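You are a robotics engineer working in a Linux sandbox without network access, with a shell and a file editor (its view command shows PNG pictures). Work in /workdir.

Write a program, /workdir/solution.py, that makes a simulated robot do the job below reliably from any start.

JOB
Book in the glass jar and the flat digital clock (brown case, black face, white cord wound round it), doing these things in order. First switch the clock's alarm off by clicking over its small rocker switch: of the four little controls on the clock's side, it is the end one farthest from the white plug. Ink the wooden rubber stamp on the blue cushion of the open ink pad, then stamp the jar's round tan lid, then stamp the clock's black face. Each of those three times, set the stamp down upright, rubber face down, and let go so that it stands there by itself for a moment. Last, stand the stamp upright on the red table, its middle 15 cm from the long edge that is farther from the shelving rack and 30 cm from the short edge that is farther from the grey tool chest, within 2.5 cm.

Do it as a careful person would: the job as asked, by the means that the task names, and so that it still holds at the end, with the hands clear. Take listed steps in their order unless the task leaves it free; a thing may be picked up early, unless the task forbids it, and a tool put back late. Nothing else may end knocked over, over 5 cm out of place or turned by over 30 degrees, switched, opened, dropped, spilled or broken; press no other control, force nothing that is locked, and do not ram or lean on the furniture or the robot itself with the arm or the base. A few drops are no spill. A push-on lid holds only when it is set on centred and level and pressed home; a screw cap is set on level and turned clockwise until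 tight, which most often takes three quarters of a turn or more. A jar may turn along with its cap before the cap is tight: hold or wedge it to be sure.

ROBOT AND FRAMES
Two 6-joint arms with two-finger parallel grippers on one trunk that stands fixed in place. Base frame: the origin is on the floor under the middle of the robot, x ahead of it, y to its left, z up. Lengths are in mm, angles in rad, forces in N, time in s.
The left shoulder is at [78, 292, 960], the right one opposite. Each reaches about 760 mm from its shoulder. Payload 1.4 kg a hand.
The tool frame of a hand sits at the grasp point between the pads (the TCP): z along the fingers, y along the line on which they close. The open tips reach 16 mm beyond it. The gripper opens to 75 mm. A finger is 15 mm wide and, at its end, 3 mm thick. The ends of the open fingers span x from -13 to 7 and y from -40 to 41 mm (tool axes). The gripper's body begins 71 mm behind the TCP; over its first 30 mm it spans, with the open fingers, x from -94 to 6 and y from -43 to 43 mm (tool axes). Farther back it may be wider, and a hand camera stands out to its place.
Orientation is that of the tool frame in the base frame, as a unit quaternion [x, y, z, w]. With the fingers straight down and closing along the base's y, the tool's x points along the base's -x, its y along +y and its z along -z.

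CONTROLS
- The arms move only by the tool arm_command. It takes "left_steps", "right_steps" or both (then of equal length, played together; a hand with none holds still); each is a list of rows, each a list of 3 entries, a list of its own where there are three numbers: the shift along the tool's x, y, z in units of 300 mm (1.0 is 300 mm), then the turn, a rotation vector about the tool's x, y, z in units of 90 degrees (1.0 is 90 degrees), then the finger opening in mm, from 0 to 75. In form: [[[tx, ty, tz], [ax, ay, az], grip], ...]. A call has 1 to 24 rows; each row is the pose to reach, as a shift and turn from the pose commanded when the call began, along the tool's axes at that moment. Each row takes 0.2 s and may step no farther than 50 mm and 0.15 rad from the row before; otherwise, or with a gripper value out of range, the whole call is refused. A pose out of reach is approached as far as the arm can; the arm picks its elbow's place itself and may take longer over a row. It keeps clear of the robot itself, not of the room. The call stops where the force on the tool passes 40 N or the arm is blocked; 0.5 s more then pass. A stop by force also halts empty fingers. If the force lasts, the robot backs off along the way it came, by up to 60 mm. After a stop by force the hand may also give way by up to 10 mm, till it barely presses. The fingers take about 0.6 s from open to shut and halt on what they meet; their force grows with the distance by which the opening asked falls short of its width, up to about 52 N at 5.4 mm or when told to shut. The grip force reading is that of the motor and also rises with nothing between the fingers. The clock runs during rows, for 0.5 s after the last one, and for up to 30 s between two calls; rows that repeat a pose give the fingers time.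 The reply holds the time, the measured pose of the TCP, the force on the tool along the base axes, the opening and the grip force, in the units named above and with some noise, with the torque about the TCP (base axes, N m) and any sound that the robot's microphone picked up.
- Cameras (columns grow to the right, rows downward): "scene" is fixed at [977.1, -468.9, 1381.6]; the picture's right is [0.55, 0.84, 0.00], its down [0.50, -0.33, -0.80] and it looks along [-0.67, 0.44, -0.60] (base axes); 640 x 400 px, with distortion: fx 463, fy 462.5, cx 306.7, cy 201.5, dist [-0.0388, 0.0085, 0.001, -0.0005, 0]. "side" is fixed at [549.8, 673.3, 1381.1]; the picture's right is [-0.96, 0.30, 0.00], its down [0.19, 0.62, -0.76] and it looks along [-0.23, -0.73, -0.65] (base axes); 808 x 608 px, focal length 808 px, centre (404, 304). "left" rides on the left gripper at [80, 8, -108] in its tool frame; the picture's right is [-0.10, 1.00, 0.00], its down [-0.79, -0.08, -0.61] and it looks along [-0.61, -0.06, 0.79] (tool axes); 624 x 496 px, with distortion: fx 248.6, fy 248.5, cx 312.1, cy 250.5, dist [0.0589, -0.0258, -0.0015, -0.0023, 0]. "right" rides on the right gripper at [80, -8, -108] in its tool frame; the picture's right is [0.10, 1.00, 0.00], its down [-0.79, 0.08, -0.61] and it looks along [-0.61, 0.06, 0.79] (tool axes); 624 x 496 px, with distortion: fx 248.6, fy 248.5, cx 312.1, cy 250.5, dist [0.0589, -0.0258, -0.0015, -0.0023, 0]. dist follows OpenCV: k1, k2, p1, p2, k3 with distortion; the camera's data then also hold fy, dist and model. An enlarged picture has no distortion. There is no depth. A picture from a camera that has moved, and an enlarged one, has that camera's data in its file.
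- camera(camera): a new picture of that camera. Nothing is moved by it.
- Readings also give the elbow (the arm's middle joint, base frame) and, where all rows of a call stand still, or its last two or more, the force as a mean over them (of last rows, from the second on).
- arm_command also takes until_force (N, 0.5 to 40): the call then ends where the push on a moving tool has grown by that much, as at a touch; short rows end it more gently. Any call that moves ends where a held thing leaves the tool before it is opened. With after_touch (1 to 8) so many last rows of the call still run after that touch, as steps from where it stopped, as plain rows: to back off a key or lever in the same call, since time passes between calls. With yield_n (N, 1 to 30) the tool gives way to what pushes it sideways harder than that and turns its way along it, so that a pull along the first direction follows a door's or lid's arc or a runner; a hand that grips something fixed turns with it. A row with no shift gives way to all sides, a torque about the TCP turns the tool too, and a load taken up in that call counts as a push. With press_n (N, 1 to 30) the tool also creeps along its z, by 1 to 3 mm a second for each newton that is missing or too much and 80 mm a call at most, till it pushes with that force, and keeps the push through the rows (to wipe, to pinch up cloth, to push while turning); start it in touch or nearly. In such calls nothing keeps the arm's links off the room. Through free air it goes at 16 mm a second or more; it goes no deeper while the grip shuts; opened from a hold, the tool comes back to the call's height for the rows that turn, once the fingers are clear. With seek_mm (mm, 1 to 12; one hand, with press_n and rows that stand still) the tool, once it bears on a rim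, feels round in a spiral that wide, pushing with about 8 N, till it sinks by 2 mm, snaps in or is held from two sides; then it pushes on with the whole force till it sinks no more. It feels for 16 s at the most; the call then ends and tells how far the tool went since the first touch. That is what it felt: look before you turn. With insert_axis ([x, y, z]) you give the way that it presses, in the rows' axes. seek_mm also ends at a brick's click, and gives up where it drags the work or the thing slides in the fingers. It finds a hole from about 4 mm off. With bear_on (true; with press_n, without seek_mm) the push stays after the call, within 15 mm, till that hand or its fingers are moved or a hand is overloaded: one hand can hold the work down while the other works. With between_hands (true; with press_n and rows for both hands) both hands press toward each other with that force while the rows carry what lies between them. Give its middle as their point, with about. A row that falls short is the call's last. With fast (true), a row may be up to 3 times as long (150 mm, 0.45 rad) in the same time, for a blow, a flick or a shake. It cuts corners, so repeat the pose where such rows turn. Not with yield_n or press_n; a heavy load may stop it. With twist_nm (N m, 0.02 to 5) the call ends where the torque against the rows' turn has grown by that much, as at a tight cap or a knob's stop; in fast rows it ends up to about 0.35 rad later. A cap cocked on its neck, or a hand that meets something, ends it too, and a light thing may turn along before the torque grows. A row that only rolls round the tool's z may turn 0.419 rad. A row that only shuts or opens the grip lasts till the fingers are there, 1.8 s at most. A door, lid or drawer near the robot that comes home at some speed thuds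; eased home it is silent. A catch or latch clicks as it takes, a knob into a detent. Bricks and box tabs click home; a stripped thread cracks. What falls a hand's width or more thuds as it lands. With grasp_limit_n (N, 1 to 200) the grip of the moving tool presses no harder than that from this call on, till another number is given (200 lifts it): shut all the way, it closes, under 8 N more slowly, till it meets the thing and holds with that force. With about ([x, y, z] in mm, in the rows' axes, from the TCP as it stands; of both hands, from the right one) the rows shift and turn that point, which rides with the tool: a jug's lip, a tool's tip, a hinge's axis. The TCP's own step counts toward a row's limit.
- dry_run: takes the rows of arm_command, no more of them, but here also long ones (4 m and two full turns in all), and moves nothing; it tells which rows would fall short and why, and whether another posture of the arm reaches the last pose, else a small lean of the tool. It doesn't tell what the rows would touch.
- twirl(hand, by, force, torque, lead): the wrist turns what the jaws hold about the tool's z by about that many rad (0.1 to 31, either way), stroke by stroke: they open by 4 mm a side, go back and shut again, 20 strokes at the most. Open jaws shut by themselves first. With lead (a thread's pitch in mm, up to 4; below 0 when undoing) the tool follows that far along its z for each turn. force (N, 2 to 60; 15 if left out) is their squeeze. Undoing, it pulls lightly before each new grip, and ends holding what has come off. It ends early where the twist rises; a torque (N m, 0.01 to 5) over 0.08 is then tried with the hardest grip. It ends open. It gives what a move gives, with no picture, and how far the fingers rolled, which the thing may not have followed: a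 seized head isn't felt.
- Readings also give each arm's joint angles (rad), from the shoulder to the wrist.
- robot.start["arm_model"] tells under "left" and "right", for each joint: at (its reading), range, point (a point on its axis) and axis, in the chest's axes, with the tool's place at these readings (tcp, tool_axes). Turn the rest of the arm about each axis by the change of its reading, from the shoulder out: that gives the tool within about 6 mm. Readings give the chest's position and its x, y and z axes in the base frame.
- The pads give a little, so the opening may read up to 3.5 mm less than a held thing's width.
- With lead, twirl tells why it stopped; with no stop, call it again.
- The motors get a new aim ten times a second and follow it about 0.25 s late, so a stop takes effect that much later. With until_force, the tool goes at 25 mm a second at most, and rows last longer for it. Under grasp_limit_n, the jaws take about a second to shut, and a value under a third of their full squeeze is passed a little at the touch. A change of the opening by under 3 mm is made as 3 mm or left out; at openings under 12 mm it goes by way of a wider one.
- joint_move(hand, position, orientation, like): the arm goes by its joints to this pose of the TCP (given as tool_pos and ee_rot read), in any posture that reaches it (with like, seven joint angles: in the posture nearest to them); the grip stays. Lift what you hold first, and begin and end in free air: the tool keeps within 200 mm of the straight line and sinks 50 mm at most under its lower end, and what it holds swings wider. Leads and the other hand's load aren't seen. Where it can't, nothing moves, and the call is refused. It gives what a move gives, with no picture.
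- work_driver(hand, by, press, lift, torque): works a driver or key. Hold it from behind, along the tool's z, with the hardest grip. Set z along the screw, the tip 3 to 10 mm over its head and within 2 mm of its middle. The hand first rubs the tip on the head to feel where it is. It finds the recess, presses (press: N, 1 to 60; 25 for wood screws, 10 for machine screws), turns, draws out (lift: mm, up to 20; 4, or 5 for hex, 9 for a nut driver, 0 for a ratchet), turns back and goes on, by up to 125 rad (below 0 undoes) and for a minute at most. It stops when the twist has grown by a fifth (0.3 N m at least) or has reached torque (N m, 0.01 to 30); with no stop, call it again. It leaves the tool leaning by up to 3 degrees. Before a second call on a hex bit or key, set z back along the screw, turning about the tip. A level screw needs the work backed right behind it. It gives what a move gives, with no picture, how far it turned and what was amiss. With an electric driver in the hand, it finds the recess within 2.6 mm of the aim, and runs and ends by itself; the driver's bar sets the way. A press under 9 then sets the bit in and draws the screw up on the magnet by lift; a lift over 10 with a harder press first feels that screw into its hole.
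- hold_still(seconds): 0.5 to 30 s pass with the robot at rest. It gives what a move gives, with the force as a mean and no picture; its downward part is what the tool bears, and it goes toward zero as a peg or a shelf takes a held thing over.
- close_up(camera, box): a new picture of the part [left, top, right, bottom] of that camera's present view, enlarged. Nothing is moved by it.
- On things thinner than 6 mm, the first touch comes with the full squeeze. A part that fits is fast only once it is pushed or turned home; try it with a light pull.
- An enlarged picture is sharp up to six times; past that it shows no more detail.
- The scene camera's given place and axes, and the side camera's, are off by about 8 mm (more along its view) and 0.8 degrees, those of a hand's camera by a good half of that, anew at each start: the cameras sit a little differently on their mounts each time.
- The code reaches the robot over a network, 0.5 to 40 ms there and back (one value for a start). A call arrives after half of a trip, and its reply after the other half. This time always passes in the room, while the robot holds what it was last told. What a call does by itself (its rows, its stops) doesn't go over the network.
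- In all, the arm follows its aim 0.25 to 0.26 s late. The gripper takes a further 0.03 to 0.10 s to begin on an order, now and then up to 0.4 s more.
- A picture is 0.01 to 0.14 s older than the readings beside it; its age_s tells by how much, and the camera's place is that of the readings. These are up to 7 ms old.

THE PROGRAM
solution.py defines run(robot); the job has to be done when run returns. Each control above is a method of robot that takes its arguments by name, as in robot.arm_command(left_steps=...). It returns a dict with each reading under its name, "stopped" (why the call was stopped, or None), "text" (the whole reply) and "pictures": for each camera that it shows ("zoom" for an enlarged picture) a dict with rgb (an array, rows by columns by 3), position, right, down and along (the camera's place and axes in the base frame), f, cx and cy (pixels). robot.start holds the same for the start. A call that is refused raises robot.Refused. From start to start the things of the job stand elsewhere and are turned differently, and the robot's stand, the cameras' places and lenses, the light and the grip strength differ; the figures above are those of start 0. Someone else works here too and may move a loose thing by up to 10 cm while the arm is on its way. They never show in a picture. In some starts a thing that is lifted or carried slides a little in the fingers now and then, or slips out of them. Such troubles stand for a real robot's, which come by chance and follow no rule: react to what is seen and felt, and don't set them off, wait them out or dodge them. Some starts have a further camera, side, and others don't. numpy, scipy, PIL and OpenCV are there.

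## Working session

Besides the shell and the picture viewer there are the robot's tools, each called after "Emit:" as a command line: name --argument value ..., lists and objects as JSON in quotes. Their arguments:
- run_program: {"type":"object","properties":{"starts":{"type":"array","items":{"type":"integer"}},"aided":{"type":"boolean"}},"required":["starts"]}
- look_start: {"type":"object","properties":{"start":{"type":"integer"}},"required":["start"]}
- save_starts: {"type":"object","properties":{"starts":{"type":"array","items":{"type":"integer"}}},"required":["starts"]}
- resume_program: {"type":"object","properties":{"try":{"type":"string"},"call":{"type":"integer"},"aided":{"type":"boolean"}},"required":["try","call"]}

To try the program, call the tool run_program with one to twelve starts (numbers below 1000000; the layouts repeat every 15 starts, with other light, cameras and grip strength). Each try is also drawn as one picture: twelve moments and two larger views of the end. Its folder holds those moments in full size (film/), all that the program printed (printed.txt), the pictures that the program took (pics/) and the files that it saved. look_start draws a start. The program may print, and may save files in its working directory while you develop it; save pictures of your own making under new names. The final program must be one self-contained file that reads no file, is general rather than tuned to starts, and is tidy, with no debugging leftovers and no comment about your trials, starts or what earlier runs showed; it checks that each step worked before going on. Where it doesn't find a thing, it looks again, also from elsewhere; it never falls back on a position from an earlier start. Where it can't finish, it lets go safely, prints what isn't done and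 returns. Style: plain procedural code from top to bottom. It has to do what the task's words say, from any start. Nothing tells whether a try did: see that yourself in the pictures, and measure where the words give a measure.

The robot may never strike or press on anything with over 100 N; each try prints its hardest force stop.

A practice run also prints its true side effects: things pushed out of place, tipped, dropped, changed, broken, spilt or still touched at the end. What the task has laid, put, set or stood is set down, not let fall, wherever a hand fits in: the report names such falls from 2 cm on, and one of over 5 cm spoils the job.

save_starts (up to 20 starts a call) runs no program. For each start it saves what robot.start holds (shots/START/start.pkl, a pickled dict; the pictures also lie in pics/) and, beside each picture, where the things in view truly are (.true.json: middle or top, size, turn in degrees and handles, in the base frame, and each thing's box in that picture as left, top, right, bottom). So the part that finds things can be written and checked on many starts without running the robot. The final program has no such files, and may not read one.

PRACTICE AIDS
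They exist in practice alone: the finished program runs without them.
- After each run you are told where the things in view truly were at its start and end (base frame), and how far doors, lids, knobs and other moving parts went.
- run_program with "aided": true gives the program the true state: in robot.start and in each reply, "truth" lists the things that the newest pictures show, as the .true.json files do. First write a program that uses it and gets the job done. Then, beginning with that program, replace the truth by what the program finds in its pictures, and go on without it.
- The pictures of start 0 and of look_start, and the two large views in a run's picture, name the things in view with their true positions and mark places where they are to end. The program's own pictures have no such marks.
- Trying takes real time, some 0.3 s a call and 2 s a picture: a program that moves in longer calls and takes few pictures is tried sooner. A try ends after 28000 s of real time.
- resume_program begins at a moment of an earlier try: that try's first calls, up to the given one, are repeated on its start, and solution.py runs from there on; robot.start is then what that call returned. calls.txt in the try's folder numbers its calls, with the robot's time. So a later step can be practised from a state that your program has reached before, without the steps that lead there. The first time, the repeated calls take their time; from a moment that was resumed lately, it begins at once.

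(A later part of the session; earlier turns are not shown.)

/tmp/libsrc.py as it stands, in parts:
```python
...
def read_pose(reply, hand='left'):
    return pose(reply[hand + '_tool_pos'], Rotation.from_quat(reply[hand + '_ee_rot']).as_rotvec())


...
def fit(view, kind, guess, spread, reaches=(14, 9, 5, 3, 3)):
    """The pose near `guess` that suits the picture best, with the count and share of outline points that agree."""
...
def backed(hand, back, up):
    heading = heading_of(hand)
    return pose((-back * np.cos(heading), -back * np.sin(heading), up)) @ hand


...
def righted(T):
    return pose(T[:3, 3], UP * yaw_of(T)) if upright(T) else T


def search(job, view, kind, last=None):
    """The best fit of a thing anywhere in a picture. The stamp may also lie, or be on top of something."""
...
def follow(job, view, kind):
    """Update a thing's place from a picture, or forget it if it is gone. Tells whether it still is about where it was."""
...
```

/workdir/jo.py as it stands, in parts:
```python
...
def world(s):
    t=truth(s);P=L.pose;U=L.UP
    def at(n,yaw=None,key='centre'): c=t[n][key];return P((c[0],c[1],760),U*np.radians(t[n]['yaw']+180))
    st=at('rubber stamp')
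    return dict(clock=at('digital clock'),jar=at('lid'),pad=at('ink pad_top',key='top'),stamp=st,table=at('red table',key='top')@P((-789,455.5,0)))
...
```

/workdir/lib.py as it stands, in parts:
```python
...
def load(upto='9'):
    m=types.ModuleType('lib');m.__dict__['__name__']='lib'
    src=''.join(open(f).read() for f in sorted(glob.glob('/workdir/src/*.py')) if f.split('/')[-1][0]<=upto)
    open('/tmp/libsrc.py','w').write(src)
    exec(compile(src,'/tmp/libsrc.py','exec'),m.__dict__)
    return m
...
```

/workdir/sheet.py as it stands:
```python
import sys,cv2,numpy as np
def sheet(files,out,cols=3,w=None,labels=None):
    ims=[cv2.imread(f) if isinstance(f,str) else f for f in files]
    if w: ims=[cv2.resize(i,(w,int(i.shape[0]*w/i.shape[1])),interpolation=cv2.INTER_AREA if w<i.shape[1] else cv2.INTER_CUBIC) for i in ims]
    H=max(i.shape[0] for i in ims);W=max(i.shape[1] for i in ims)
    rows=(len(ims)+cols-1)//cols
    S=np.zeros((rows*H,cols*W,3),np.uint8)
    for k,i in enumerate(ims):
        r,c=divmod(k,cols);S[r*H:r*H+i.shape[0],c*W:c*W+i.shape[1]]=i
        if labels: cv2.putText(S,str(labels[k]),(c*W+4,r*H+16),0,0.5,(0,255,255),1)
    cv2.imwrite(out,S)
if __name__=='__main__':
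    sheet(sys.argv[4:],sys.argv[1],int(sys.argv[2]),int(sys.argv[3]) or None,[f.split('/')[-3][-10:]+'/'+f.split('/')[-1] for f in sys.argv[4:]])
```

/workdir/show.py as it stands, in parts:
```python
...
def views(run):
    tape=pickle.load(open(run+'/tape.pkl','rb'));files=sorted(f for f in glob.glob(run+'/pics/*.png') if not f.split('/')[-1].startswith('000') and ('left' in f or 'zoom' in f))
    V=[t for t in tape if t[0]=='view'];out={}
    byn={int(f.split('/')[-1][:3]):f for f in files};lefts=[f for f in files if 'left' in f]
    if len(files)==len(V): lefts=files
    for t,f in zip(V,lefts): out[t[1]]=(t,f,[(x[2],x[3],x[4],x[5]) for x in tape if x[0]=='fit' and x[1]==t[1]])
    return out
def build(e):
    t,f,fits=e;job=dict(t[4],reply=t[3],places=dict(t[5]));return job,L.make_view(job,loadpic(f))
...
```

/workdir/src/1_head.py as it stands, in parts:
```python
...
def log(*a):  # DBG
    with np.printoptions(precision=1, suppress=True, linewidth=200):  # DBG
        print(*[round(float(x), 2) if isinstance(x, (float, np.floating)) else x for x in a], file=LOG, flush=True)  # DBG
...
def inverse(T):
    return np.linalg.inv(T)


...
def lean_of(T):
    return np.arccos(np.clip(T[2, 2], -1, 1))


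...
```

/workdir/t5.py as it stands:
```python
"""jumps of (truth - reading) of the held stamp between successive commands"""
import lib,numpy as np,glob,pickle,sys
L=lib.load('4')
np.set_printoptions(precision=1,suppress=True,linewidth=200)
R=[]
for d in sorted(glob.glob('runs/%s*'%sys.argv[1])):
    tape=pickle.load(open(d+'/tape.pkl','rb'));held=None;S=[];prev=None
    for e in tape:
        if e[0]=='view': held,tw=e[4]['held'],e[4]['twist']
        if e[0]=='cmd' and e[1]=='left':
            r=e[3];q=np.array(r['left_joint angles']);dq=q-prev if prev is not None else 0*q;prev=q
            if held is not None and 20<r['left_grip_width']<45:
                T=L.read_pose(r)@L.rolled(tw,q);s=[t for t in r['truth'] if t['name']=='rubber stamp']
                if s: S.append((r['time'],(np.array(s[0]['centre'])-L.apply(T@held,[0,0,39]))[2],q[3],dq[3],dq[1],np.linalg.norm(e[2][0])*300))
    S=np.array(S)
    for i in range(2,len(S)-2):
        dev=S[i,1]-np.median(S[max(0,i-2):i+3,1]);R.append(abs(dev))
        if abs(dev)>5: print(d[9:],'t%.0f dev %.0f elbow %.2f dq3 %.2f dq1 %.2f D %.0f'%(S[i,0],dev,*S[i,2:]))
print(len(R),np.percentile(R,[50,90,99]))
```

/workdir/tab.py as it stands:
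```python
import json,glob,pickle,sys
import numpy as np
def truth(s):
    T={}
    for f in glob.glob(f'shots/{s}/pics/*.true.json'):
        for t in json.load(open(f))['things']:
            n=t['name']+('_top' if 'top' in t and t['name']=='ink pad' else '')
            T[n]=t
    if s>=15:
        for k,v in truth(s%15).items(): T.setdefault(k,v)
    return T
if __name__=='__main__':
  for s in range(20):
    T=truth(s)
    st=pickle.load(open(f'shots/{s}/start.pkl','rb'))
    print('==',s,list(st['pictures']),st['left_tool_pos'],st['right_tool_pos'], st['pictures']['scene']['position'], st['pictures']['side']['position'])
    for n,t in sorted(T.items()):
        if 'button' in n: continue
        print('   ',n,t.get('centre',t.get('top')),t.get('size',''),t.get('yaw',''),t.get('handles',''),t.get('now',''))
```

Emit:
run_program --starts '[3,12,14,15,24,31,37,50]' --aided true

```text
start 3: the program ran to its end; ended at 323 s after 191 calls; force stops 0; side effects: none; picture: runs/018_start3/film.png
truly, at the start (base frame, mm): alarm switch middle [505.0, -136.0, 786.0], turned to 12.0 degrees (shut -12.0, open 12.0); rubber stamp middle [530.0, 106.0, 799.0], turned -135.0 degrees; ink pad top [425.0, 18.0, 774.0], turned -138.0 degrees; lid middle [643.0, 134.0, 837.0], turned -135.0 degrees; digital clock middle [621.0, -196.0, 785.0], turned -135.0 degrees; red table top [1150.0, 350.0, 760.0], turned -135.0 degrees; ink pad middle [449.0, -9.0, 768.0], turned -138.0 degrees; alarm set button middle [528.0, -114.0, 786.0], slid to -0.0 (shut 0.0, open 2.0); frosted glass jar middle [643.0, 134.0, 797.0], turned -135.0 degrees; clock plug middle [579.0, -97.0, 814.0], turned -42.0 degrees
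truly, at the end (base frame, mm): alarm switch middle [505.0, -135.0, 786.0], turned to -12.0 degrees (shut -12.0, open 12.0); rubber stamp middle [560.0, 228.0, 799.0], turned -99.0 degrees; ink pad top [425.0, 18.0, 774.0], turned -138.0 degrees; lid middle [643.0, 134.0, 837.0], turned -135.0 degrees; digital clock middle [621.0, -196.0, 785.0], turned -135.0 degrees; red table top [1150.0, 350.0, 760.0], turned -135.0 degrees; ink pad middle [449.0, -9.0, 768.0], turned -138.0 degrees; frosted glass jar middle [643.0, 134.0, 797.0], turned -135.0 degrees; hour button middle [572.0, -70.0, 786.0], slid to -0.0 (shut 0.0, open 2.0); minute button middle [548.0, -94.0, 786.0], slid to -0.0 (shut 0.0, open 2.0); clock plug middle [579.0, -97.0, 814.0], turned -42.0 degrees; alarm set button middle [528.0, -114.0, 786.0], slid to -0.0 (shut 0.0, open 2.0); number 6 strip outlet middle [652.0, -29.0, 789.0], slid to -0.0 (shut 0.0, open 0.0); number 5 strip outlet middle [694.0, 29.0, 789.0], slid to -0.0 (shut 0.0, open 0.0); number 4 strip outlet middle [737.0, 86.0, 789.0], slid to -0.0 (shut 0.0, open 0.0); power strip middle [719.0, 14.0, 779.0], turned -127.0 degrees
truly, parts that move: alarm switch turns from -12 (shut) to 12 (open) degrees: 12 at the start, -12 to 12 on the way, -12 at the end; alarm set button slides from 0 (shut) to 2 (open) mm: -0 at the start, -0 to -0 on the way, -0 at the end; number 6 strip outlet slides from 0 (shut) to 0 (open) mm: -0 at the start, -0 to -0 on the way, -0 at the end; number 5 strip outlet slides from 0 (shut) to 0 (open) mm: -0 at the start, -0 to -0 on the way, -0 at the end; number 3 strip outlet slides from 0 (shut) to 0 (open) mm: -0 at the start, -0 to -0 on the way, -0 at the end; number 4 strip outlet slides from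 0 (shut) to 0 (open) mm: -0 at the start, -0 to -0 on the way, -0 at the end; hour button slides from 0 (shut) to 2 (open) mm: -0 at the start, -0 to -0 on the way, -0 at the end; minute button slides from 0 (shut) to 2 (open) mm: -0 at the start, -0 to -0 on the way, -0 at the end
Done.

start 12: the program ran to its end; ended at 300 s after 182 calls; force stops 0; side effects: none; picture: runs/018_start12/film.png
truly, at the start (base frame, mm): alarm switch middle [469.0, -100.0, 786.0], turned to 12.0 degrees (shut -12.0, open 12.0); rubber stamp middle [495.0, 142.0, 799.0], turned -135.0 degrees; ink pad top [373.0, 109.0, 774.0], turned -161.0 degrees; lid middle [608.0, 170.0, 837.0], turned -135.0 degrees; digital clock middle [586.0, -161.0, 785.0], turned -135.0 degrees; red table top [1115.0, 386.0, 760.0], turned -135.0 degrees; ink pad middle [385.0, 75.0, 768.0], turned -161.0 degrees; frosted glass jar middle [608.0, 170.0, 797.0], turned -135.0 degrees; alarm set button middle [493.0, -78.0, 786.0], slid to -0.0 (shut 0.0, open 2.0); clock plug middle [544.0, -62.0, 814.0], turned -42.0 degrees; number 6 strip outlet middle [616.0, 7.0, 789.0], slid to -0.0 (shut 0.0, open 0.0)
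truly, at the end (base frame, mm): alarm switch middle [470.0, -100.0, 786.0], turned to -12.0 degrees (shut -12.0, open 12.0); rubber stamp middle [522.0, 260.0, 799.0], turned -99.0 degrees; ink pad top [373.0, 109.0, 774.0], turned -161.0 degrees; lid middle [608.0, 170.0, 837.0], turned -135.0 degrees; digital clock middle [586.0, -161.0, 785.0], turned -135.0 degrees; red table top [1115.0, 386.0, 760.0], turned -135.0 degrees; ink pad middle [385.0, 75.0, 768.0], turned -161.0 degrees; frosted glass jar middle [608.0, 170.0, 797.0], turned -135.0 degrees; hour button middle [537.0, -35.0, 786.0], slid to -0.0 (shut 0.0, open 2.0); minute button middle [513.0, -58.0, 786.0], slid to -0.0 (shut 0.0, open 2.0); clock plug middle [544.0, -62.0, 814.0], turned -42.0 degrees; alarm set button middle [493.0, -78.0, 786.0], slid to -0.0 (shut 0.0, open 2.0); number 6 strip outlet middle [616.0, 7.0, 789.0], slid to -0.0 (shut 0.0, open 0.0); number 5 strip outlet middle [659.0, 64.0, 789.0], slid to -0.0 (shut 0.0, open 0.0); number 4 strip outlet middle [702.0, 121.0, 789.0], slid to -0.0 (shut 0.0, open 0.0); power strip middle [684.0, 49.0, 779.0], turned -127.0 degrees
truly, parts that move: alarm switch turns from -12 (shut) to 12 (open) degrees: 12 at the start, -12 to 12 on the way, -12 at the end; alarm set button slides from 0 (shut) to 2 (open) mm: -0 at the start, -0 to -0 on the way, -0 at the end; number 6 strip outlet slides from 0 (shut) to 0 (open) mm: -0 at the start, -0 to -0 on the way, -0 at the end; number 5 strip outlet slides from 0 (shut) to 0 (open) mm: -0 at the start, -0 to -0 on the way, -0 at the end; number 3 strip outlet slides from 0 (shut) to 0 (open) mm: -0 at the start, -0 to -0 on the way, -0 at the end; number 4 strip outlet slides from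 0 (shut) to 0 (open) mm: -0 at the start, -0 to -0 on the way, -0 at the end; hour button slides from 0 (shut) to 2 (open) mm: -0 at the start, -0 to -0 on the way, -0 at the end; minute button slides from 0 (shut) to 2 (open) mm: -0 at the start, -0 to -0 on the way, -0 at the end
Done.

start 14: the program ran to its end; ended at 318 s after 196 calls; force stops 0; side effects: none; picture: runs/018_start14/film.png
truly, at the start (base frame, mm): alarm switch middle [469.0, -100.0, 786.0], turned to 12.0 degrees (shut -12.0, open 12.0); rubber stamp middle [495.0, 142.0, 799.0], turned -135.0 degrees; ink pad top [443.0, 53.0, 774.0], turned 148.0 degrees; lid middle [608.0, 170.0, 837.0], turned -135.0 degrees; digital clock middle [586.0, -161.0, 785.0], turned -135.0 degrees; red table top [1115.0, 386.0, 760.0], turned -135.0 degrees; ink pad middle [424.0, 22.0, 768.0], turned 148.0 degrees; clock plug middle [544.0, -62.0, 814.0], turned -42.0 degrees; frosted glass jar middle [608.0, 170.0, 797.0], turned -135.0 degrees; number 6 strip outlet middle [616.0, 7.0, 789.0], slid to -0.0 (shut 0.0, open 0.0); number 5 strip outlet middle [659.0, 64.0, 789.0], slid to -0.0 (shut 0.0, open 0.0); clock cord middle [562.0, -140.0, 792.0]
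truly, at the end (base frame, mm): alarm switch middle [470.0, -101.0, 786.0], turned to -12.0 degrees (shut -12.0, open 12.0); rubber stamp middle [524.0, 253.0, 799.0], turned -99.0 degrees; ink pad top [443.0, 53.0, 774.0], turned 148.0 degrees; lid middle [608.0, 170.0, 837.0], turned -135.0 degrees; digital clock middle [587.0, -161.0, 785.0], turned -135.0 degrees; red table top [1115.0, 386.0, 760.0], turned -135.0 degrees; ink pad middle [424.0, 22.0, 768.0], turned 148.0 degrees; frosted glass jar middle [608.0, 170.0, 797.0], turned -135.0 degrees; hour button middle [537.0, -35.0, 786.0], slid to -0.0 (shut 0.0, open 2.0); minute button middle [513.0, -59.0, 786.0], slid to -0.0 (shut 0.0, open 2.0); clock plug middle [544.0, -63.0, 814.0], turned -42.0 degrees; alarm set button middle [493.0, -79.0, 786.0], slid to -0.0 (shut 0.0, open 2.0); number 6 strip outlet middle [616.0, 7.0, 789.0], slid to -0.0 (shut 0.0, open 0.0); number 5 strip outlet middle [659.0, 64.0, 789.0], slid to -0.0 (shut 0.0, open 0.0); number 4 strip outlet middle [702.0, 121.0, 789.0], slid to -0.0 (shut 0.0, open 0.0); power strip middle [684.0, 49.0, 779.0], turned -127.0 degrees
truly, parts that move: alarm switch turns from -12 (shut) to 12 (open) degrees: 12 at the start, -12 to 12 on the way, -12 at the end; number 6 strip outlet slides from 0 (shut) to 0 (open) mm: -0 at the start, -0 to -0 on the way, -0 at the end; number 5 strip outlet slides from 0 (shut) to 0 (open) mm: -0 at the start, -0 to -0 on the way, -0 at the end; number 3 strip outlet slides from 0 (shut) to 0 (open) mm: -0 at the start, -0 to -0 on the way, -0 at the end; number 4 strip outlet slides from 0 (shut) to 0 (open) mm: -0 at the start, -0 to -0 on the way, -0 at the end; number 2 strip outlet slides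 from 0 (shut) to 0 (open) mm: -0 at the start, -0 to -0 on the way, -0 at the end; hour button slides from 0 (shut) to 2 (open) mm: -0 at the start, -0 to -0 on the way, -0 at the end; minute button slides from 0 (shut) to 2 (open) mm: -0 at the start, -0 to -0 on the way, -0 at the end
Done.

start 15: the program ran to its end; ended at 307 s after 186 calls; force stops 0; side effects: none; picture: runs/018_start15/film.png
truly, at the start (base frame, mm): alarm switch middle [469.0, -100.0, 786.0], turned to 12.0 degrees (shut -12.0, open 12.0); rubber stamp middle [495.0, 142.0, 799.0], turned -135.0 degrees; ink pad top [367.0, 229.0, 774.0], turned -163.0 degrees; lid middle [608.0, 170.0, 837.0], turned -135.0 degrees; digital clock middle [586.0, -161.0, 785.0], turned -135.0 degrees; red table top [1115.0, 386.0, 760.0], turned -135.0 degrees; ink pad middle [377.0, 194.0, 768.0], turned -163.0 degrees; frosted glass jar middle [608.0, 170.0, 797.0], turned -135.0 degrees; hour button middle [537.0, -34.0, 786.0], slid to -0.0 (shut 0.0, open 2.0); minute button middle [513.0, -58.0, 786.0], slid to -0.0 (shut 0.0, open 2.0); clock plug middle [544.0, -62.0, 814.0], turned -42.0 degrees; alarm set button middle [493.0, -78.0, 786.0], slid to -0.0 (shut 0.0, open 2.0); number 5 strip outlet middle [659.0, 64.0, 789.0], slid to -0.0 (shut 0.0, open 0.0); number 6 strip outlet middle [616.0, 7.0, 789.0], slid to -0.0 (shut 0.0, open 0.0); number 4 strip outlet middle [702.0, 121.0, 789.0], slid to -0.0 (shut 0.0, open 0.0)
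truly, at the end (base frame, mm): alarm switch middle [470.0, -100.0, 786.0], turned to -12.0 degrees (shut -12.0, open 12.0); rubber stamp middle [525.0, 252.0, 799.0], turned -99.0 degrees; ink pad top [367.0, 229.0, 774.0], turned -163.0 degrees; lid middle [608.0, 170.0, 837.0], turned -135.0 degrees; digital clock middle [586.0, -161.0, 785.0], turned -135.0 degrees; red table top [1115.0, 386.0, 760.0], turned -135.0 degrees; ink pad middle [378.0, 194.0, 768.0], turned -163.0 degrees; frosted glass jar middle [608.0, 170.0, 797.0], turned -135.0 degrees; hour button middle [537.0, -35.0, 786.0], slid to -0.0 (shut 0.0, open 2.0); minute button middle [513.0, -58.0, 786.0], slid to -0.0 (shut 0.0, open 2.0); clock plug middle [544.0, -62.0, 814.0], turned -42.0 degrees; alarm set button middle [493.0, -78.0, 786.0], slid to -0.0 (shut 0.0, open 2.0); number 6 strip outlet middle [616.0, 7.0, 789.0], slid to -0.0 (shut 0.0, open 0.0); number 5 strip outlet middle [659.0, 64.0, 789.0], slid to -0.0 (shut 0.0, open 0.0); number 4 strip outlet middle [702.0, 121.0, 789.0], slid to -0.0 (shut 0.0, open 0.0); power strip middle [684.0, 49.0, 779.0], turned -127.0 degrees
truly, parts that move: alarm switch turns from -12 (shut) to 12 (open) degrees: 12 at the start, -12 to 12 on the way, -12 at the end; hour button slides from 0 (shut) to 2 (open) mm: -0 at the start, -0 to -0 on the way, -0 at the end; minute button slides from 0 (shut) to 2 (open) mm: -0 at the start, -0 to -0 on the way, -0 at the end; alarm set button slides from 0 (shut) to 2 (open) mm: -0 at the start, -0 to -0 on the way, -0 at the end; number 5 strip outlet slides from 0 (shut) to 0 (open) mm: -0 at the start, -0 to -0 on the way, -0 at the end; number 6 strip outlet slides from 0 (shut) to 0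 (open) mm: -0 at the start, -0 to -0 on the way, -0 at the end; number 4 strip outlet slides from 0 (shut) to 0 (open) mm: -0 at the start, -0 to -0 on the way, -0 at the end; number 3 strip outlet slides from 0 (shut) to 0 (open) mm: -0 at the start, -0 to -0 on the way, -0 at the end
Done.

start 24: the program ran to its end; ended at 598 s after 394 calls; force stops 0; side effects: none; picture: runs/018_start24/film.png
truly, at the start (base frame, mm): alarm switch middle [434.0, -65.0, 786.0], turned to 12.0 degrees (shut -12.0, open 12.0); rubber stamp middle [460.0, 177.0, 799.0], turned -135.0 degrees; ink pad top [353.0, 213.0, 774.0], turned 103.0 degrees; lid middle [573.0, 205.0, 837.0], turned -135.0 degrees; digital clock middle [551.0, -126.0, 785.0], turned -135.0 degrees; red table top [1079.0, 421.0, 760.0], turned -135.0 degrees; ink pad middle [318.0, 205.0, 768.0], turned 103.0 degrees; frosted glass jar middle [573.0, 205.0, 797.0], turned -135.0 degrees; hour button middle [502.0, 1.0, 786.0], slid to -0.0 (shut 0.0, open 2.0); minute button middle [477.0, -23.0, 786.0], slid to -0.0 (shut 0.0, open 2.0); clock plug middle [509.0, -27.0, 814.0], turned -42.0 degrees; alarm set button middle [457.0, -43.0, 786.0], slid to -0.0 (shut 0.0, open 2.0); number 6 strip outlet middle [581.0, 42.0, 789.0], slid to -0.0 (shut 0.0, open 0.0); number 5 strip outlet middle [624.0, 99.0, 789.0], slid to -0.0 (shut 0.0, open 0.0); number 4 strip outlet middle [666.0, 157.0, 789.0], slid to -0.0 (shut 0.0, open 0.0); upright masking tape strip middle [686.0, -284.0, 862.0], turned -132.0 degrees
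truly, at the end (base frame, mm): alarm switch middle [434.0, -65.0, 786.0], turned to -12.0 degrees (shut -12.0, open 12.0); rubber stamp middle [491.0, 277.0, 799.0], turned -99.0 degrees; ink pad top [353.0, 213.0, 774.0], turned 103.0 degrees; lid middle [573.0, 205.0, 837.0], turned -135.0 degrees; digital clock middle [551.0, -126.0, 785.0], turned -135.0 degrees; red table top [1079.0, 421.0, 760.0], turned -135.0 degrees; ink pad middle [318.0, 205.0, 768.0], turned 103.0 degrees; frosted glass jar middle [573.0, 205.0, 797.0], turned -135.0 degrees; number 5 strip outlet middle [624.0, 99.0, 789.0], slid to -0.0 (shut 0.0, open 0.0); number 4 strip outlet middle [666.0, 157.0, 789.0], slid to -0.0 (shut 0.0, open 0.0); number 6 strip outlet middle [581.0, 42.0, 789.0], slid to -0.0 (shut 0.0, open 0.0); hour button middle [501.0, 1.0, 786.0], slid to -0.0 (shut 0.0, open 2.0); power strip middle [649.0, 84.0, 779.0], turned -127.0 degrees; power strip switch middle [709.0, 165.0, 800.0], turned to -12.0 degrees (shut -12.0, open 12.0); clock plug middle [508.0, -27.0, 814.0], turned -42.0 degrees; minute button middle [477.0, -23.0, 786.0], slid to -0.0 (shut 0.0, open 2.0)
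truly, parts that move: alarm switch turns from -12 (shut) to 12 (open) degrees: 12 at the start, -12 to 12 on the way, -12 at the end; hour button slides from 0 (shut) to 2 (open) mm: -0 at the start, -0 to -0 on the way, -0 at the end; minute button slides from 0 (shut) to 2 (open) mm: -0 at the start, -0 to -0 on the way, -0 at the end; alarm set button slides from 0 (shut) to 2 (open) mm: -0 at the start, -0 to -0 on the way, -0 at the end; number 6 strip outlet slides from 0 (shut) to 0 (open) mm: -0 at the start, -0 to -0 on the way, -0 at the end; number 5 strip outlet slides from 0 (shut) to 0 (open) mm: -0 at the start, -0 to -0 on the way, -0 at the end; number 4 strip outlet slides from 0 (shut) to 0 (open) mm: -0 at the start, -0 to -0 on the way, -0 at the end; number 3 strip outlet slides from 0 (shut) to 0 (open) mm: -0 at the start, -0 to -0 on the way, -0 at the end
Stopped: the stamp does not come to stand on the table. Not done: stand the stamp on the table.

start 31: the program ran to its end; ended at 307 s after 190 calls; force stops 0; side effects: none; picture: runs/018_start31/film.png
truly, at the start (base frame, mm): alarm switch middle [469.0, -100.0, 786.0], turned to 12.0 degrees (shut -12.0, open 12.0); rubber stamp middle [495.0, 142.0, 799.0], turned -135.0 degrees; ink pad top [457.0, 20.0, 774.0], turned 70.0 degrees; lid middle [608.0, 170.0, 837.0], turned -135.0 degrees; digital clock middle [586.0, -161.0, 785.0], turned -135.0 degrees; red table top [1115.0, 386.0, 760.0], turned -135.0 degrees; ink pad middle [423.0, 33.0, 768.0], turned 70.0 degrees; hour button middle [537.0, -34.0, 786.0], slid to -0.0 (shut 0.0, open 2.0); clock plug middle [544.0, -62.0, 814.0], turned -42.0 degrees; frosted glass jar middle [608.0,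 170.0, 797.0], turned -135.0 degrees; number 6 strip outlet middle [616.0, 7.0, 789.0], slid to -0.0 (shut 0.0, open 0.0); number 5 strip outlet middle [659.0, 64.0, 789.0], slid to -0.0 (shut 0.0, open 0.0); clock cord middle [562.0, -140.0, 792.0]
truly, at the end (base frame, mm): alarm switch middle [470.0, -100.0, 786.0], turned to -12.0 degrees (shut -12.0, open 12.0); rubber stamp middle [523.0, 260.0, 799.0], turned -100.0 degrees; ink pad top [457.0, 20.0, 774.0], turned 70.0 degrees; lid middle [608.0, 170.0, 837.0], turned -135.0 degrees; digital clock middle [586.0, -161.0, 785.0], turned -135.0 degrees; red table top [1115.0, 386.0, 760.0], turned -135.0 degrees; ink pad middle [423.0, 33.0, 768.0], turned 70.0 degrees; frosted glass jar middle [608.0, 170.0, 797.0], turned -135.0 degrees; hour button middle [537.0, -35.0, 786.0], slid to -0.0 (shut 0.0, open 2.0); minute button middle [513.0, -58.0, 786.0], slid to -0.0 (shut 0.0, open 2.0); clock plug middle [544.0, -62.0, 814.0], turned -42.0 degrees; alarm set button middle [493.0, -78.0, 786.0], slid to -0.0 (shut 0.0, open 2.0); number 6 strip outlet middle [616.0, 7.0, 789.0], slid to -0.0 (shut 0.0, open 0.0); number 5 strip outlet middle [659.0, 64.0, 789.0], slid to -0.0 (shut 0.0, open 0.0); number 4 strip outlet middle [702.0, 121.0, 789.0], slid to -0.0 (shut 0.0, open 0.0); power strip middle [684.0, 49.0, 779.0], turned -127.0 degrees
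truly, parts that move: alarm switch turns from -12 (shut) to 12 (open) degrees: 12 at the start, -12 to 12 on the way, -12 at the end; hour button slides from 0 (shut) to 2 (open) mm: -0 at the start, -0 to -0 on the way, -0 at the end; number 6 strip outlet slides from 0 (shut) to 0 (open) mm: -0 at the start, -0 to -0 on the way, -0 at the end; number 5 strip outlet slides from 0 (shut) to 0 (open) mm: -0 at the start, -0 to -0 on the way, -0 at the end; number 3 strip outlet slides from 0 (shut) to 0 (open) mm: -0 at the start, -0 to -0 on the way, -0 at the end; number 4 strip outlet slides from 0 (shut) to 0 (open) mm: -0 at the start, -0 to -0 on the way, -0 at the end; minute button slides from 0 (shut) to 2 (open) mm: -0 at the start, -0 to -0 on the way, -0 at the end; alarm set button slides from 0 (shut) to 2 (open) mm: -0 at the start, -0 to -0 on the way, -0 at the end
Done.

start 37: the program ran to its end; ended at 323 s after 196 calls; force stops 0; side effects: none; picture: runs/018_start37/film.png
truly, at the start (base frame, mm): rubber stamp middle [530.0, 177.0, 799.0], turned -135.0 degrees; ink pad top [485.0, 90.0, 774.0], turned 122.0 degrees; lid middle [643.0, 205.0, 837.0], turned -135.0 degrees; digital clock middle [621.0, -126.0, 785.0], turned -135.0 degrees; red table top [1150.0, 421.0, 760.0], turned -135.0 degrees; ink pad middle [454.0, 71.0, 768.0], turned 122.0 degrees; clock plug middle [579.0, -26.0, 814.0], turned -42.0 degrees; frosted glass jar middle [643.0, 205.0, 797.0], turned -135.0 degrees; number 6 strip outlet middle [652.0, 42.0, 789.0], slid to -0.0 (shut 0.0, open 0.0)
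truly, at the end (base frame, mm): alarm switch middle [505.0, -65.0, 786.0], turned to -12.0 degrees (shut -12.0, open 12.0); rubber stamp middle [566.0, 291.0, 799.0], turned 79.0 degrees; ink pad top [485.0, 90.0, 774.0], turned 122.0 degrees; lid middle [643.0, 205.0, 837.0], turned -135.0 degrees; digital clock middle [622.0, -126.0, 785.0], turned -135.0 degrees; red table top [1150.0, 421.0, 760.0], turned -135.0 degrees; ink pad middle [454.0, 71.0, 768.0], turned 122.0 degrees; frosted glass jar middle [643.0, 205.0, 797.0], turned -135.0 degrees; hour button middle [572.0, 1.0, 786.0], slid to -0.0 (shut 0.0, open 2.0); minute button middle [548.0, -23.0, 786.0], slid to -0.0 (shut 0.0, open 2.0); clock plug middle [579.0, -27.0, 814.0], turned -42.0 degrees; alarm set button middle [528.0, -43.0, 786.0], slid to -0.0 (shut 0.0, open 2.0); number 6 strip outlet middle [652.0, 42.0, 789.0], slid to -0.0 (shut 0.0, open 0.0); number 5 strip outlet middle [694.0, 100.0, 789.0], slid to -0.0 (shut 0.0, open 0.0); number 4 strip outlet middle [737.0, 157.0, 789.0], slid to -0.0 (shut 0.0, open 0.0); power strip middle [719.0, 85.0, 779.0], turned -127.0 degrees
truly, parts that move: number 6 strip outlet slides from 0 (shut) to 0 (open) mm: -0 at the start, -0 to -0 on the way, -0 at the end; number 5 strip outlet slides from 0 (shut) to 0 (open) mm: -0 at the start, -0 to -0 on the way, -0 at the end; number 3 strip outlet slides from 0 (shut) to 0 (open) mm: -0 at the start, -0 to -0 on the way, -0 at the end; number 2 strip outlet slides from 0 (shut) to 0 (open) mm: -0 at the start, -0 to -0 on the way, -0 at the end; number 4 strip outlet slides from 0 (shut) to 0 (open) mm: -0 at the start, -0 to -0 on the way, -0 at the end; flash rate dial turns from 0 (shut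) to 270 (open) degrees: 0 at the start, 0 to 0 on the way, 0 at the end; alarm switch turns from -12 (shut) to 12 (open) degrees: 12 at the start, -12 to 12 on the way, -12 at the end; minute button slides from 0 (shut) to 2 (open) mm: -0 at the start, -0 to -0 on the way, -0 at the end
Done.

start 50: the program ran to its end; ended at 313 s after 187 calls; force stops 0; side effects: none; picture: runs/018_start50/film.png
truly, at the start (base frame, mm): alarm switch middle [505.0, -65.0, 786.0], turned to 12.0 degrees (shut -12.0, open 12.0); rubber stamp middle [530.0, 177.0, 799.0], turned -135.0 degrees; ink pad top [411.0, 63.0, 774.0], turned -15.0 degrees; lid middle [643.0, 205.0, 837.0], turned -135.0 degrees; digital clock middle [621.0, -126.0, 785.0], turned -135.0 degrees; red table top [1150.0, 421.0, 760.0], turned -135.0 degrees; ink pad middle [420.0, 97.0, 768.0], turned -15.0 degrees; clock plug middle [579.0, -26.0, 814.0], turned -42.0 degrees; frosted glass jar middle [643.0, 205.0, 797.0], turned -135.0 degrees
truly, at the end (base frame, mm): alarm switch middle [506.0, -65.0, 786.0], turned to -12.0 degrees (shut -12.0, open 12.0); rubber stamp middle [564.0, 293.0, 799.0], turned -99.0 degrees; ink pad top [411.0, 63.0, 774.0], turned -15.0 degrees; lid middle [643.0, 205.0, 837.0], turned -135.0 degrees; digital clock middle [622.0, -126.0, 785.0], turned -135.0 degrees; red table top [1150.0, 421.0, 760.0], turned -135.0 degrees; ink pad middle [420.0, 97.0, 768.0], turned -15.0 degrees; frosted glass jar middle [643.0, 205.0, 797.0], turned -135.0 degrees; hour button middle [573.0, 1.0, 786.0], slid to -0.0 (shut 0.0, open 2.0); minute button middle [548.0, -23.0, 786.0], slid to -0.0 (shut 0.0, open 2.0); clock plug middle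 [579.0, -27.0, 814.0], turned -42.0 degrees; alarm set button middle [529.0, -43.0, 786.0], slid to -0.0 (shut 0.0, open 2.0); number 6 strip outlet middle [652.0, 42.0, 789.0], slid to -0.0 (shut 0.0, open 0.0); number 5 strip outlet middle [694.0, 100.0, 789.0], slid to -0.0 (shut 0.0, open 0.0); number 4 strip outlet middle [737.0, 157.0, 789.0], slid to -0.0 (shut 0.0, open 0.0); power strip middle [719.0, 85.0, 779.0], turned -127.0 degrees
truly, parts that move: alarm switch turns from -12 (shut) to 12 (open) degrees: 12 at the start, -12 to 12 on the way, -12 at the end; number 6 strip outlet slides from 0 (shut) to 0 (open) mm: -0 at the start, -0 to -0 on the way, -0 at the end; number 5 strip outlet slides from 0 (shut) to 0 (open) mm: -0 at the start, -0 to -0 on the way, -0 at the end; number 3 strip outlet slides from 0 (shut) to 0 (open) mm: -0 at the start, -0 to -0 on the way, -0 at the end; number 2 strip outlet slides from 0 (shut) to 0 (open) mm: -0 at the start, -0 to -0 on the way, -0 at the end; number 4 strip outlet slides from 0 (shut) to 0 (open) mm: -0 at the start, -0 to -0 on the way, -0 at the end; minute button slides from 0 (shut) to 2 (open) mm: -0 at the start, -0 to -0 on the way, -0 at the end; alarm set button slides from 0 (shut) to 2 (open) mm: -0 at the start, -0 to -0 on the way, -0 at the end
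Done.
```

```bash
cd /workdir; python3 sm.py 018 700; python3 t5.py 018; grep -n "^hand\|^survey\|^MEAS\|^lens" runs/018_start24/log.txt | cut -c1-250 | head -9
```

```text
start3 t 323.2 R0.72/0.41 click@6 R0.42/0.56 pad[ 1.1 -3.9 2.1] jar[ 2.4 0.8 -1.6] clock[ 0.9 -3.3 -0.1] table[-0.5 -0.3 -5. ] M0.45 [12.4 1.7 -5. ] true 8 5
start12 t 300.1 R0.66/0.4 click@6 R0.31/0.37 pad[ 4. -3.6 -1. ] jar[ 0. 0.8 -2.1] clock[-0.5 -6.4 0.6] table[ 1.8 -0.1 -4.3] M0.45 [ 5.3 2.5 -4.3] true 3 4
start14 t 317.5 R0.74/0.46 click@10 R0.39/0.61 pad[ 2.8 2.9 -1.3] jar[-1.6 -1.9 -0.5] clock[-0.2 0.5 1.2] table[ 1. -0.1 0.2] M0.45 [-8.1 1. -1.1] true -1 -2
start15 t 307.1 R0.93/0.55 click@12 R0.51/0.67 pad[ 2. -1.1 -2.5] jar[-2.4 -1.6 -1.3] clock[ 0.3 -0.2 0.1] table[ 1.1 -1. -0.1] M0.45 [-6.1 -0.3 -0.2] true -1 -4
start24 t 597.9 <MOVED clock (537.5 -143.8 772.7 yaw 43.0 lean 0.0) (525.6 -146.6 791.6 yaw 43.5 t28.4> R0.88/0.53 click@4 R0.48/0.59 pad[-3.2 -2.4 1.7] jar[-1. -0.4 -0.7] clock[-0.1 1.5 -0.2] table[ 3. -2.7 6. ] <MOVED stamp (492.3 276.6 780.8 yaw 78.9 lean 0.0) (476.5 261.1 775.1 yaw 80.0 t309.8> <MOVED stamp (476.5 261.1 775.1 yaw 80.0 lean 0.0) (491.8 275.5 781.4 yaw 79.0 t314.4> table[ 1.3 -4.4 6.5] <MOVED stamp (492.3 274.2 781.4 yaw 78.8 lean 0.0) (477.0 259.5 775.5 yaw 80.2 t362.6> <MOVED stamp (477.0 259.5 775.5 yaw 80.2 lean 0.0) (492.3 275.0 781.9 yaw 79.0 t367.1> table[ 0.6 -2.3 5.9] <MOVED stamp (490.3 275.3 780.7 yaw 79.9 lean 0.0) (475.4 260.6 775.1 yaw 81.1 t419.9> <MOVED stamp (475.4 260.6 
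start31 t 306.9 R0.74/0.46 click@6 R0.41/0.51 pad[-1.3 -0.6 2.3] jar[ 0.1 0.6 -2.4] clock[-1.1 -3.3 -0.8] table[ 2.1 0.3 -4.5] M0.45 [ 5.2 1.9 -4.6] true 4 4
start37 t 322.8 R0.69/0.46 click@10 !!["right hand out of reach,(t99.7) R0.41/0.5 pad[ 2.3 -2.9 -0.7] jar[ 2.1 1.1 -1.3] clock[-0.4 -7.4 -0.2] table[2.9 0.6 1.8] M0.45 [-3.3 -0.8 0.7] true 6 -5
start50 t 312.9 R0.78/0.48 click@12 R0.5/0.56 pad[ 1.6 -1.2 -0.9] jar[-2. 1.7 -2.1] clock[-0.3 -0.9 0.1] table[ 0.7 -1.1 -3.9] M0.45 [ 5.4 -2.9 -3.9] true 6 -2
463 [0.2 0.7 2.2]
8:lens [ 6.6  3.1 -5. ] 246 230
20:hand [1.8 6.8 1.1] 772.23 0.97 [ 0.9 -3.   6.1 -1.9  3.8  1.1  1.4 -0.9 -7.2]
36:hand [-0.5 -0.4  0. ] 772.7 0.96 [ 0.5 -3.3  6.5 -2.7  4.2  2.   2.2 -0.9 -8.4]
37:survey {'stamp': '(453.2 161.7 772.7 yaw 42.9 lean 0.0)', 'jar': '(563.9 186.5 772.7 yaw 12.4 lean 0.0)', 'pad': '(349.7 200.8 772.7 yaw 101.2 lean 0.0)', 'table': '(167.1 179.7 772.7 yaw 43.3 lean 0.0)', 'clock': '(537.5 -143.8 772.7 yaw 43.0 lea
```

```bash
cd /workdir && cat > t6.py <<'EOF'
import show,glob,re,numpy as np,sys
L=show.L;L.log=lambda *a:None
np.set_printoptions(precision=1,suppress=True,linewidth=200)
E=[]
for d in sorted(glob.glob('runs/01[568]_*')):
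    V=show.views(d);n=None;ns=[]
    lines=open(d+'/log.txt').read().split('\n')
    for i,l in enumerate(lines):
        if l.startswith('  look'): n=int(l.split()[1])
        if l.startswith('STOOD table'): ns.append(n+1)
    for n in ns[:1]:
        if n not in V: continue
        job,v=show.build(V[n]);job['lost']={};tr={t['name']:t for t in job['reply']['truth']}
        s=np.array(tr['rubber stamp']['centre']);t=np.array(tr['red table']['top']);e=s[:2]-t[:2]+[592,131];true=np.array([e[0]+e[1],e[1]-e[0]])*.707
        put=job['places']['stamp'];L.follow(job,v,'stamp');S=job['places']['stamp'];f=L.search(job,v,'table');T=f['pose']
        rel=lambda S,T:(L.inverse(L.righted(T))@S)[:2,3]-[300,-150]-true
        out=[rel(S,T)]
        for z in (S[2,3],put[2,3],job['level']):
            S2=L.fit(v,'stamp',L.backed(S,0,z-S[2,3]),[20,20,.01,.005,.005,.1],(20,14,9,5,3,3));T2=L.fit(v,'table',L.backed(L.righted(T),0,z-T[2,3]),[30,30,.01,.015,.015,.1],(20,14,9,5,3,3))
            out.append(rel(S2['pose'],T2['pose']))
        E.append(out);print(d[5:],'true',true,'z put %.0f S %.0f T %.0f lev %.0f'%(put[2,3],S[2,3],T[2,3],job['level']),'lean %.1f'%np.degrees(L.lean_of(T)),f['count'],*out)
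E=np.array(E);print(E.mean(0).ravel(),E.std(0).ravel(),np.linalg.norm(E,axis=2).max(0))
EOF
python3 t6.py
```

```text
015_start2 true [0.  1.4] z put 765 S 763 T 763 lev 763 lean 0.1 151 [-3.7  1.2] [-3.7  1.1] [-6.   2.3] [-4.2  1.4]
015_start4 true [ 0.7 -6.4] z put 768 S 765 T 764 lev 764 lean 0.1 156 [-6.1  3.8] [-6.7  3.7] [-10.6   5.5] [-5.7  3.2]
015_start6 true [6.4 0.7] z put 754 S 754 T 758 lev 758 lean 0.0 115 [ 4.  -1.7] [ 5. -2.] [ 5.4 -2.2] [ 0.4 -0. ]
015_start8 true [ 8.5 -4.2] z put 754 S 754 T 758 lev 758 lean 0.1 124 [ 1.5 -1.1] [ 2.5 -1.3] [ 2.6 -1.4] [-1.9  0.7]
016_start1 true [3.5 0.7] z put 755 S 755 T 759 lev 759 lean 0.1 140 [ 1.8 -1.1] [ 2.7 -1.3] [ 2.5 -1.2] [-1.6  0.8]
016_start10 true [ 4.2 -5.7] z put 768 S 766 T 765 lev 765 lean 0.0 122 [-7.1  3.2] [-7.3  3.3] [-9.8  4.6] [-6.3  2.8]
016_start11 true [7.8 0.7] z put 755 S 755 T 759 lev 759 lean 0.2 121 [ 2.  -1.9] [ 2.9 -2. ] [ 3.2 -2.2] [-1.6  0.1]
016_start13 true [ 2.8 -1.4] z put 764 S 762 T 763 lev 763 lean 0.0 136 [-4.   2.1] [-4.  2.] [-6.  3.] [-4.2  2.1]
018_start12 true [2.8 4.2] z put 755 S 755 T 760 lev 760 lean 0.0 156 [ 2.4 -1.7] [ 3.4 -1.8] [ 3.7 -1.9] [-1.8  1. ]
018_start14 true [-0.7 -2.1] z put 769 S 767 T 768 lev 768 lean 0.0 129 [-7.4  3.1] [-7.4  3.1] [-9.8  4.2] [-8.9  3.8]
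018_start15 true [-0.7 -3.5] z put 767 S 765 T 764 lev 764 lean 0.1 162 [-5.4  3.3] [-5.7  3.2] [-8.2  4.5] [-4.8  2.8]
018_start24 true [ -4.9 -13.4] z put 781 S 775 T 773 lev 773 lean 0.1 170 [-13.9   9.7] [-15.6   9.7] [-20.8  12.5] [-13.2   8.3]
018_start3 true [7.8 4.9] z put 749 S 751 T 759 lev 759 lean 0.1 132 [ 4.7 -3.2] [ 6.7 -4. ] [ 8.6 -4.9] [-2.  -0.2]
018_start31 true [3.5 3.5] z put 755 S 754 T 759 lev 759 lean 0.0 138 [ 1.6 -1.7] [ 2.6 -1.9] [ 2.2 -1.7] [-2.2  0.5]
018_start37 true [ 6.4 -4.9] z put 770 S 768 T 768 lev 768 lean 0.1 142 [-9.6  4.1] [-9.7  4.3] [-11.9   5.2] [-9.7  4.2]
018_start50 true [ 6.4 -2.1] z put 763 S 764 T 765 lev 765 lean 0.1 140 [-1.  -0.8] [-0.7 -1. ] [-0.3 -1.3] [-1.8 -0.5]
[-2.5  1.1 -2.2  0.9 -3.5  1.6 -4.3  1.9] [5.3 3.3 6.  3.4 7.8 4.3 3.5 2.2] [17.  18.3 24.2 15.6]
```

```bash
cd /workdir && cat jo.py | head -70; wc -l jo2.py; python3 -c "
import pickle,numpy as np
np.set_printoptions(precision=2,suppress=True)
m=pickle.load(open('shots/9/start.pkl','rb'))['arm_model']['left']
for k in m: print(k,np.array(m[k]).tolist())"
```

```text
import sys,glob,numpy as np,cv2,pickle
from show import *
from tab import truth
def world(s):
    t=truth(s);P=L.pose;U=L.UP
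    def at(n,yaw=None,key='centre'): c=t[n][key];return P((c[0],c[1],760),U*np.radians(t[n]['yaw']+180))
    st=at('rubber stamp')
    return dict(clock=at('digital clock'),jar=at('lid'),pad=at('ink pad_top',key='top'),stamp=st,table=at('red table',key='top')@P((-789,455.5,0)))
def truecam(v,W,guess):
    cam=guess
    for reach in (14,9,5,3,3):
        v['camera']=cam
        M={k:L.match_outline(v,k,T,reach) for k,T in W.items() if L.apply(L.inverse(cam),T[:3,3])[2]>30}
        M={k:m for k,(m,s) in M.items() if len(m)>15}
        if not M: return None,0
        f=lambda x:np.concatenate([L.edge_misfit(v,m,W[k],L.nudged(cam,x)) for k,m in M.items()])
        x=L.solve(f,np.zeros(6),np.array([10,10,10,.05,.05,.05]),max(1.2,reach/2));r=f(x);cam=L.nudged(cam,x)
    return cam,(abs(r)<1.5).sum(),(abs(r)<1.5).mean(),''.join(k[0] for k in M)
if __name__=='__main__':
  out=[]
  for run in sys.argv[1:]:
    s=int(run.split('start')[1]);W=world(s);V=views('runs/'+run);last=None
    for n,e in V.items():
        if 'zoom' in e[1]: continue
        if last is not None and np.abs(np.subtract(e[0][3]['left_joint angles'],last)).max()<.06: continue
        last=e[0][3]['left_joint angles'];job,v=build(e);w=dict(W)
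        if run.startswith('007'): w.pop('stamp')
        if job['held'] is not None: L.cover(v,v['tool']@job['held'],L.SHAPES['stamp'][0][1])
        fits=[(c,k,T) for k,T,c,sh in e[2] if k in w and sh>.5 and abs(L.distance(T,w[k]))<40]
        guesses=[v['camera']]+[L.pose(w[k][:3,3]-T[:3,3])@v['camera'] for c,k,T in fits[:2]]
        cam0=v['camera'];res=max([truecam(v,w,g) for g in guesses],key=lambda r:r[1])
        if res[0] is None: continue
        cal=V[max(V)][0][4];mount=v['mount'].copy();mount[:3,3]=cal['lens']
        tool=res[0]@L.inverse(mount);E=L.inverse(v['read'])@tool
        out.append((s,run,n,np.array(last),v['read'],tool,res[1],res[2],np.array(e[0][3]['left_wrist_force'])))
        print(run,n,res[1],round(res[2],2),res[3],np.round(last,2)[[0,1,3,4,5,6]],np.round(tool[:3,3]-v['read'][:3,3],1),np.round(np.degrees(L.turn_of(E)),1))
  pickle.dump(out,open('jo.pkl','wb'))
21 jo2.py
at [0.21502, 0.14521, 0.0, 1.53519, 1.45491, 1.57778, 0.21747]
range [[-2.58309, 3.01942], [-1.53589, 2.05949], [0.0, 0.0], [0.03491, 3.05433], [-1.53589, 1.53589], [0.03491, 3.10669], [-2.05949, 2.05949]]
point [[60.0, 300.0, -40.9], [79.5, 295.7, 0.0], [79.5, 295.7, 0.0], [116.8, 287.6, 261.2], [361.2, 234.2, 294.1], [400.2, 225.7, 220.3], [361.9, 234.3, 184.8]]
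axis [[0.0, 0.0, -1.0], [0.2134, 0.977, 0.0], [0.0, 0.0, 0.0], [0.2134, 0.977, 0.0], [0.2134, 0.977, 0.0], [0.977, -0.2134, 0.0063], [-0.0076, -0.0054, 1.0]]
slides [False, False, False, False, False, False, False]
tcp [318.9, 234.9, 53.4]
tool_axes [[-1.0, -0.0025, -0.0077], [-0.0025, 1.0, 0.0054], [0.0076, 0.0054, -1.0]]
```

```bash
cd /workdir && cat jo2.py; cat > t7.py <<'EOF'
"""offset of seen things (reading frame) against truth, by posture"""
import glob,pickle,numpy as np,sys,lib
from jo import world
L=lib.load('4');np.set_printoptions(precision=0,suppress=True,linewidth=200)
for run in sys.argv[1:]:
    s=int(run.split('start')[1]);W=world(s%15);tape=pickle.load(open('runs/%s/tape.pkl'%run,'rb'));V={};last=None
    for e in tape:
        if e[0]=='view': V[e[1]]=e
        if e[0]=='fit' and e[1] in V and e[2] in('pad','jar','clock') and e[5]>.5 and e[1]>2:
            q=np.array(V[e[1]][3]['left_joint angles'])
            if last is not None and abs(q-last).max()<.25: continue
            last=q;T=L.read_pose(V[e[1]][3])
            print(run[4:],e[1],e[2],np.round(q[[0,1,3,4,5,6]],1).tolist(),'tilt %.0f'%np.degrees(np.pi-L.lean_of(T)),(e[3]-W[e[2]])[:3,3],'lean %.1f'%np.degrees(L.lean_of(e[3])))
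EOF
python3 t7.py 018_start24 018_start3 018_start37
```

```text
import lib,pickle,numpy as np
from scipy.optimize import least_squares
L=lib.load('4');D=pickle.load(open('jo.pkl','rb'));np.set_printoptions(precision=1,suppress=True,linewidth=200)
for s in (0,1,3):
    st=pickle.load(open(f'shots/{s}/start.pkl','rb'));job=dict(model=st['arm_model']['left'],chest=L.pose(st['chest position']),twist=np.eye(4))
    d=[e for e in D if e[0]==s and e[6]>160 and (e[7]>.82 or e[1]>'011')]
    def A(x,e): return e[4]@L.pose(turn=x[:3])
    def B(x,e):
        R=L.pose(turn=L.UP*e[3][6]);return e[4]@R@L.pose(turn=x[:3])@L.inverse(R)
    def B2(x,e):
        R=L.pose(turn=L.UP*e[3][6])@L.pose((0,0,-x[3]*3000));return e[4]@R@L.pose(turn=x[:3])@L.inverse(R)
    def C(x,e): return e[4]@L.inverse(L.arm_at(job,e[3])[0])@L.arm_at(job,e[3]+x[:7])[0]
    def C2(x,e): return C(x,e)@L.pose(x[7:10]*100,x[10:13]/4)
    for name,f,n in (('tool',A,3),('preroll',B,3),('preroll+lever',B2,4),('joints',C,7),('joints+mount',C2,13)):
        def res(x): return np.array([np.r_[(e[5][:3,3]-f(x,e)[:3,3]),np.degrees(L.turn_of(e[5]@L.inverse(f(x,e))))] for e in d])
        def cost(x):
            r=res(x)
            if n==3: r[:,:3]-=r[:,:3].mean(0)
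            return np.r_[(r/[1.5,1.5,1.5,.4,.4,.4]).ravel(),x/.04]
        x=least_squares(cost,np.zeros(n),loss='soft_l1').x;r=res(x)
        print(s,len(d),name,np.degrees(x),'mean',r.mean(0)[:3],'sd',r.std(0))
start24 3 clock [1.0, 0.4, 2.4, -0.7, 1.8, -1.4] tilt 58 [-25. -21.  32.] lean 1.1
start24 17 pad [0.6, -0.3, 2.5, 0.4, 2.0, 0.7] tilt 37 [ -6. -16.  14.] lean 0.0
start24 18 pad [0.5, -0.1, 2.5, 0.2, 1.9, 0.6] tilt 37 [ -4. -12.  14.] lean 0.6
start24 20 pad [0.5, -0.3, 2.5, 0.4, 2.0, 0.7] tilt 36 [ -6. -16.  13.] lean 0.4
start24 25 jar [0.2, 0.4, 1.4, 0.8, 1.4, -0.3] tilt 35 [ 3. -6. 15.] lean 0.1
start24 27 jar [0.2, 0.6, 1.3, 0.7, 1.5, -0.3] tilt 34 [ 2. -6. 17.] lean 0.0
start24 33 clock [0.7, 0.4, 1.5, 0.4, 1.5, -0.1] tilt 47 [-14. -24.  25.] lean 0.6
start24 34 clock [0.8, 0.8, 1.1, 0.5, 1.5, -0.1] tilt 43 [-11. -26.  22.] lean 1.0
start3 3 clock [0.9, 0.7, 1.8, -0.2, 1.7, -1.5] tilt 49 [ 8.  8. -1.] lean 0.3
start3 6 clock [0.9, 0.9, 1.6, -0.2, 1.7, -1.5] tilt 49 [ 8.  7. -3.] lean 0.4
start3 17 pad [0.6, 0.2, 2.0, 0.3, 1.6, -0.0] tilt 37 [ 5.  8. -8.] lean 0.2
start3 18 pad [0.6, 0.5, 1.9, 0.2, 1.6, -0.0] tilt 34 [ 5.  9. -7.] lean 0.3
start3 25 jar [0.3, 0.6, 1.2, 0.5, 1.6, -0.0] tilt 45 [ 5.  5. -7.] lean 0.2
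start3 26 jar [0.3, 0.9, 0.9, 0.6, 1.6, -0.0] tilt 43 [ 5.  5. -6.] lean 0.1
start3 28 jar [0.3, 0.7, 1.2, 0.5, 1.6, 0.0] tilt 43 [ 3.  3. -6.] lean 0.0
start3 33 clock [0.8, 0.6, 1.5, -0.1, 1.7, -0.0] tilt 61 [12. -1. -7.] lean 0.8
start3 35 clock [0.8, 1.2, 0.9, 0.1, 1.7, 0.0] tilt 59 [12.  2. -6.] lean 0.8
start3 36 clock [0.8, 0.9, 1.3, -0.1, 1.7, 0.0] tilt 58 [ 9.  3. -6.] lean 0.5
start37 3 clock [0.8, 0.6, 2.1, -0.5, 1.7, -1.5] tilt 55 [-9. -7. 23.] lean 1.0
start37 19 pad [0.2, 0.5, 1.6, 0.6, 1.0, -1.0] tilt 40 [1. 0. 4.] lean 0.2
start37 27 jar [0.1, 0.6, 1.2, 0.7, 1.3, -0.4] tilt 44 [ 2. -1.  7.] lean 0.2
start37 28 jar [0.1, 0.9, 0.8, 0.7, 1.3, -0.4] tilt 40 [ 2. -6.  7.] lean 0.3
start37 35 clock [0.7, 0.6, 1.3, 0.3, 1.5, -0.1] tilt 52 [ -2. -15.  14.] lean 0.9
start37 36 clock [0.7, 1.0, 0.9, 0.4, 1.5, -0.1] tilt 49 [ -2. -17.  14.] lean 1.0
start37 38 clock [0.7, 0.8, 1.2, 0.3, 1.5, -0.1] tilt 47 [ -1. -11.  14.] lean 0.5
```

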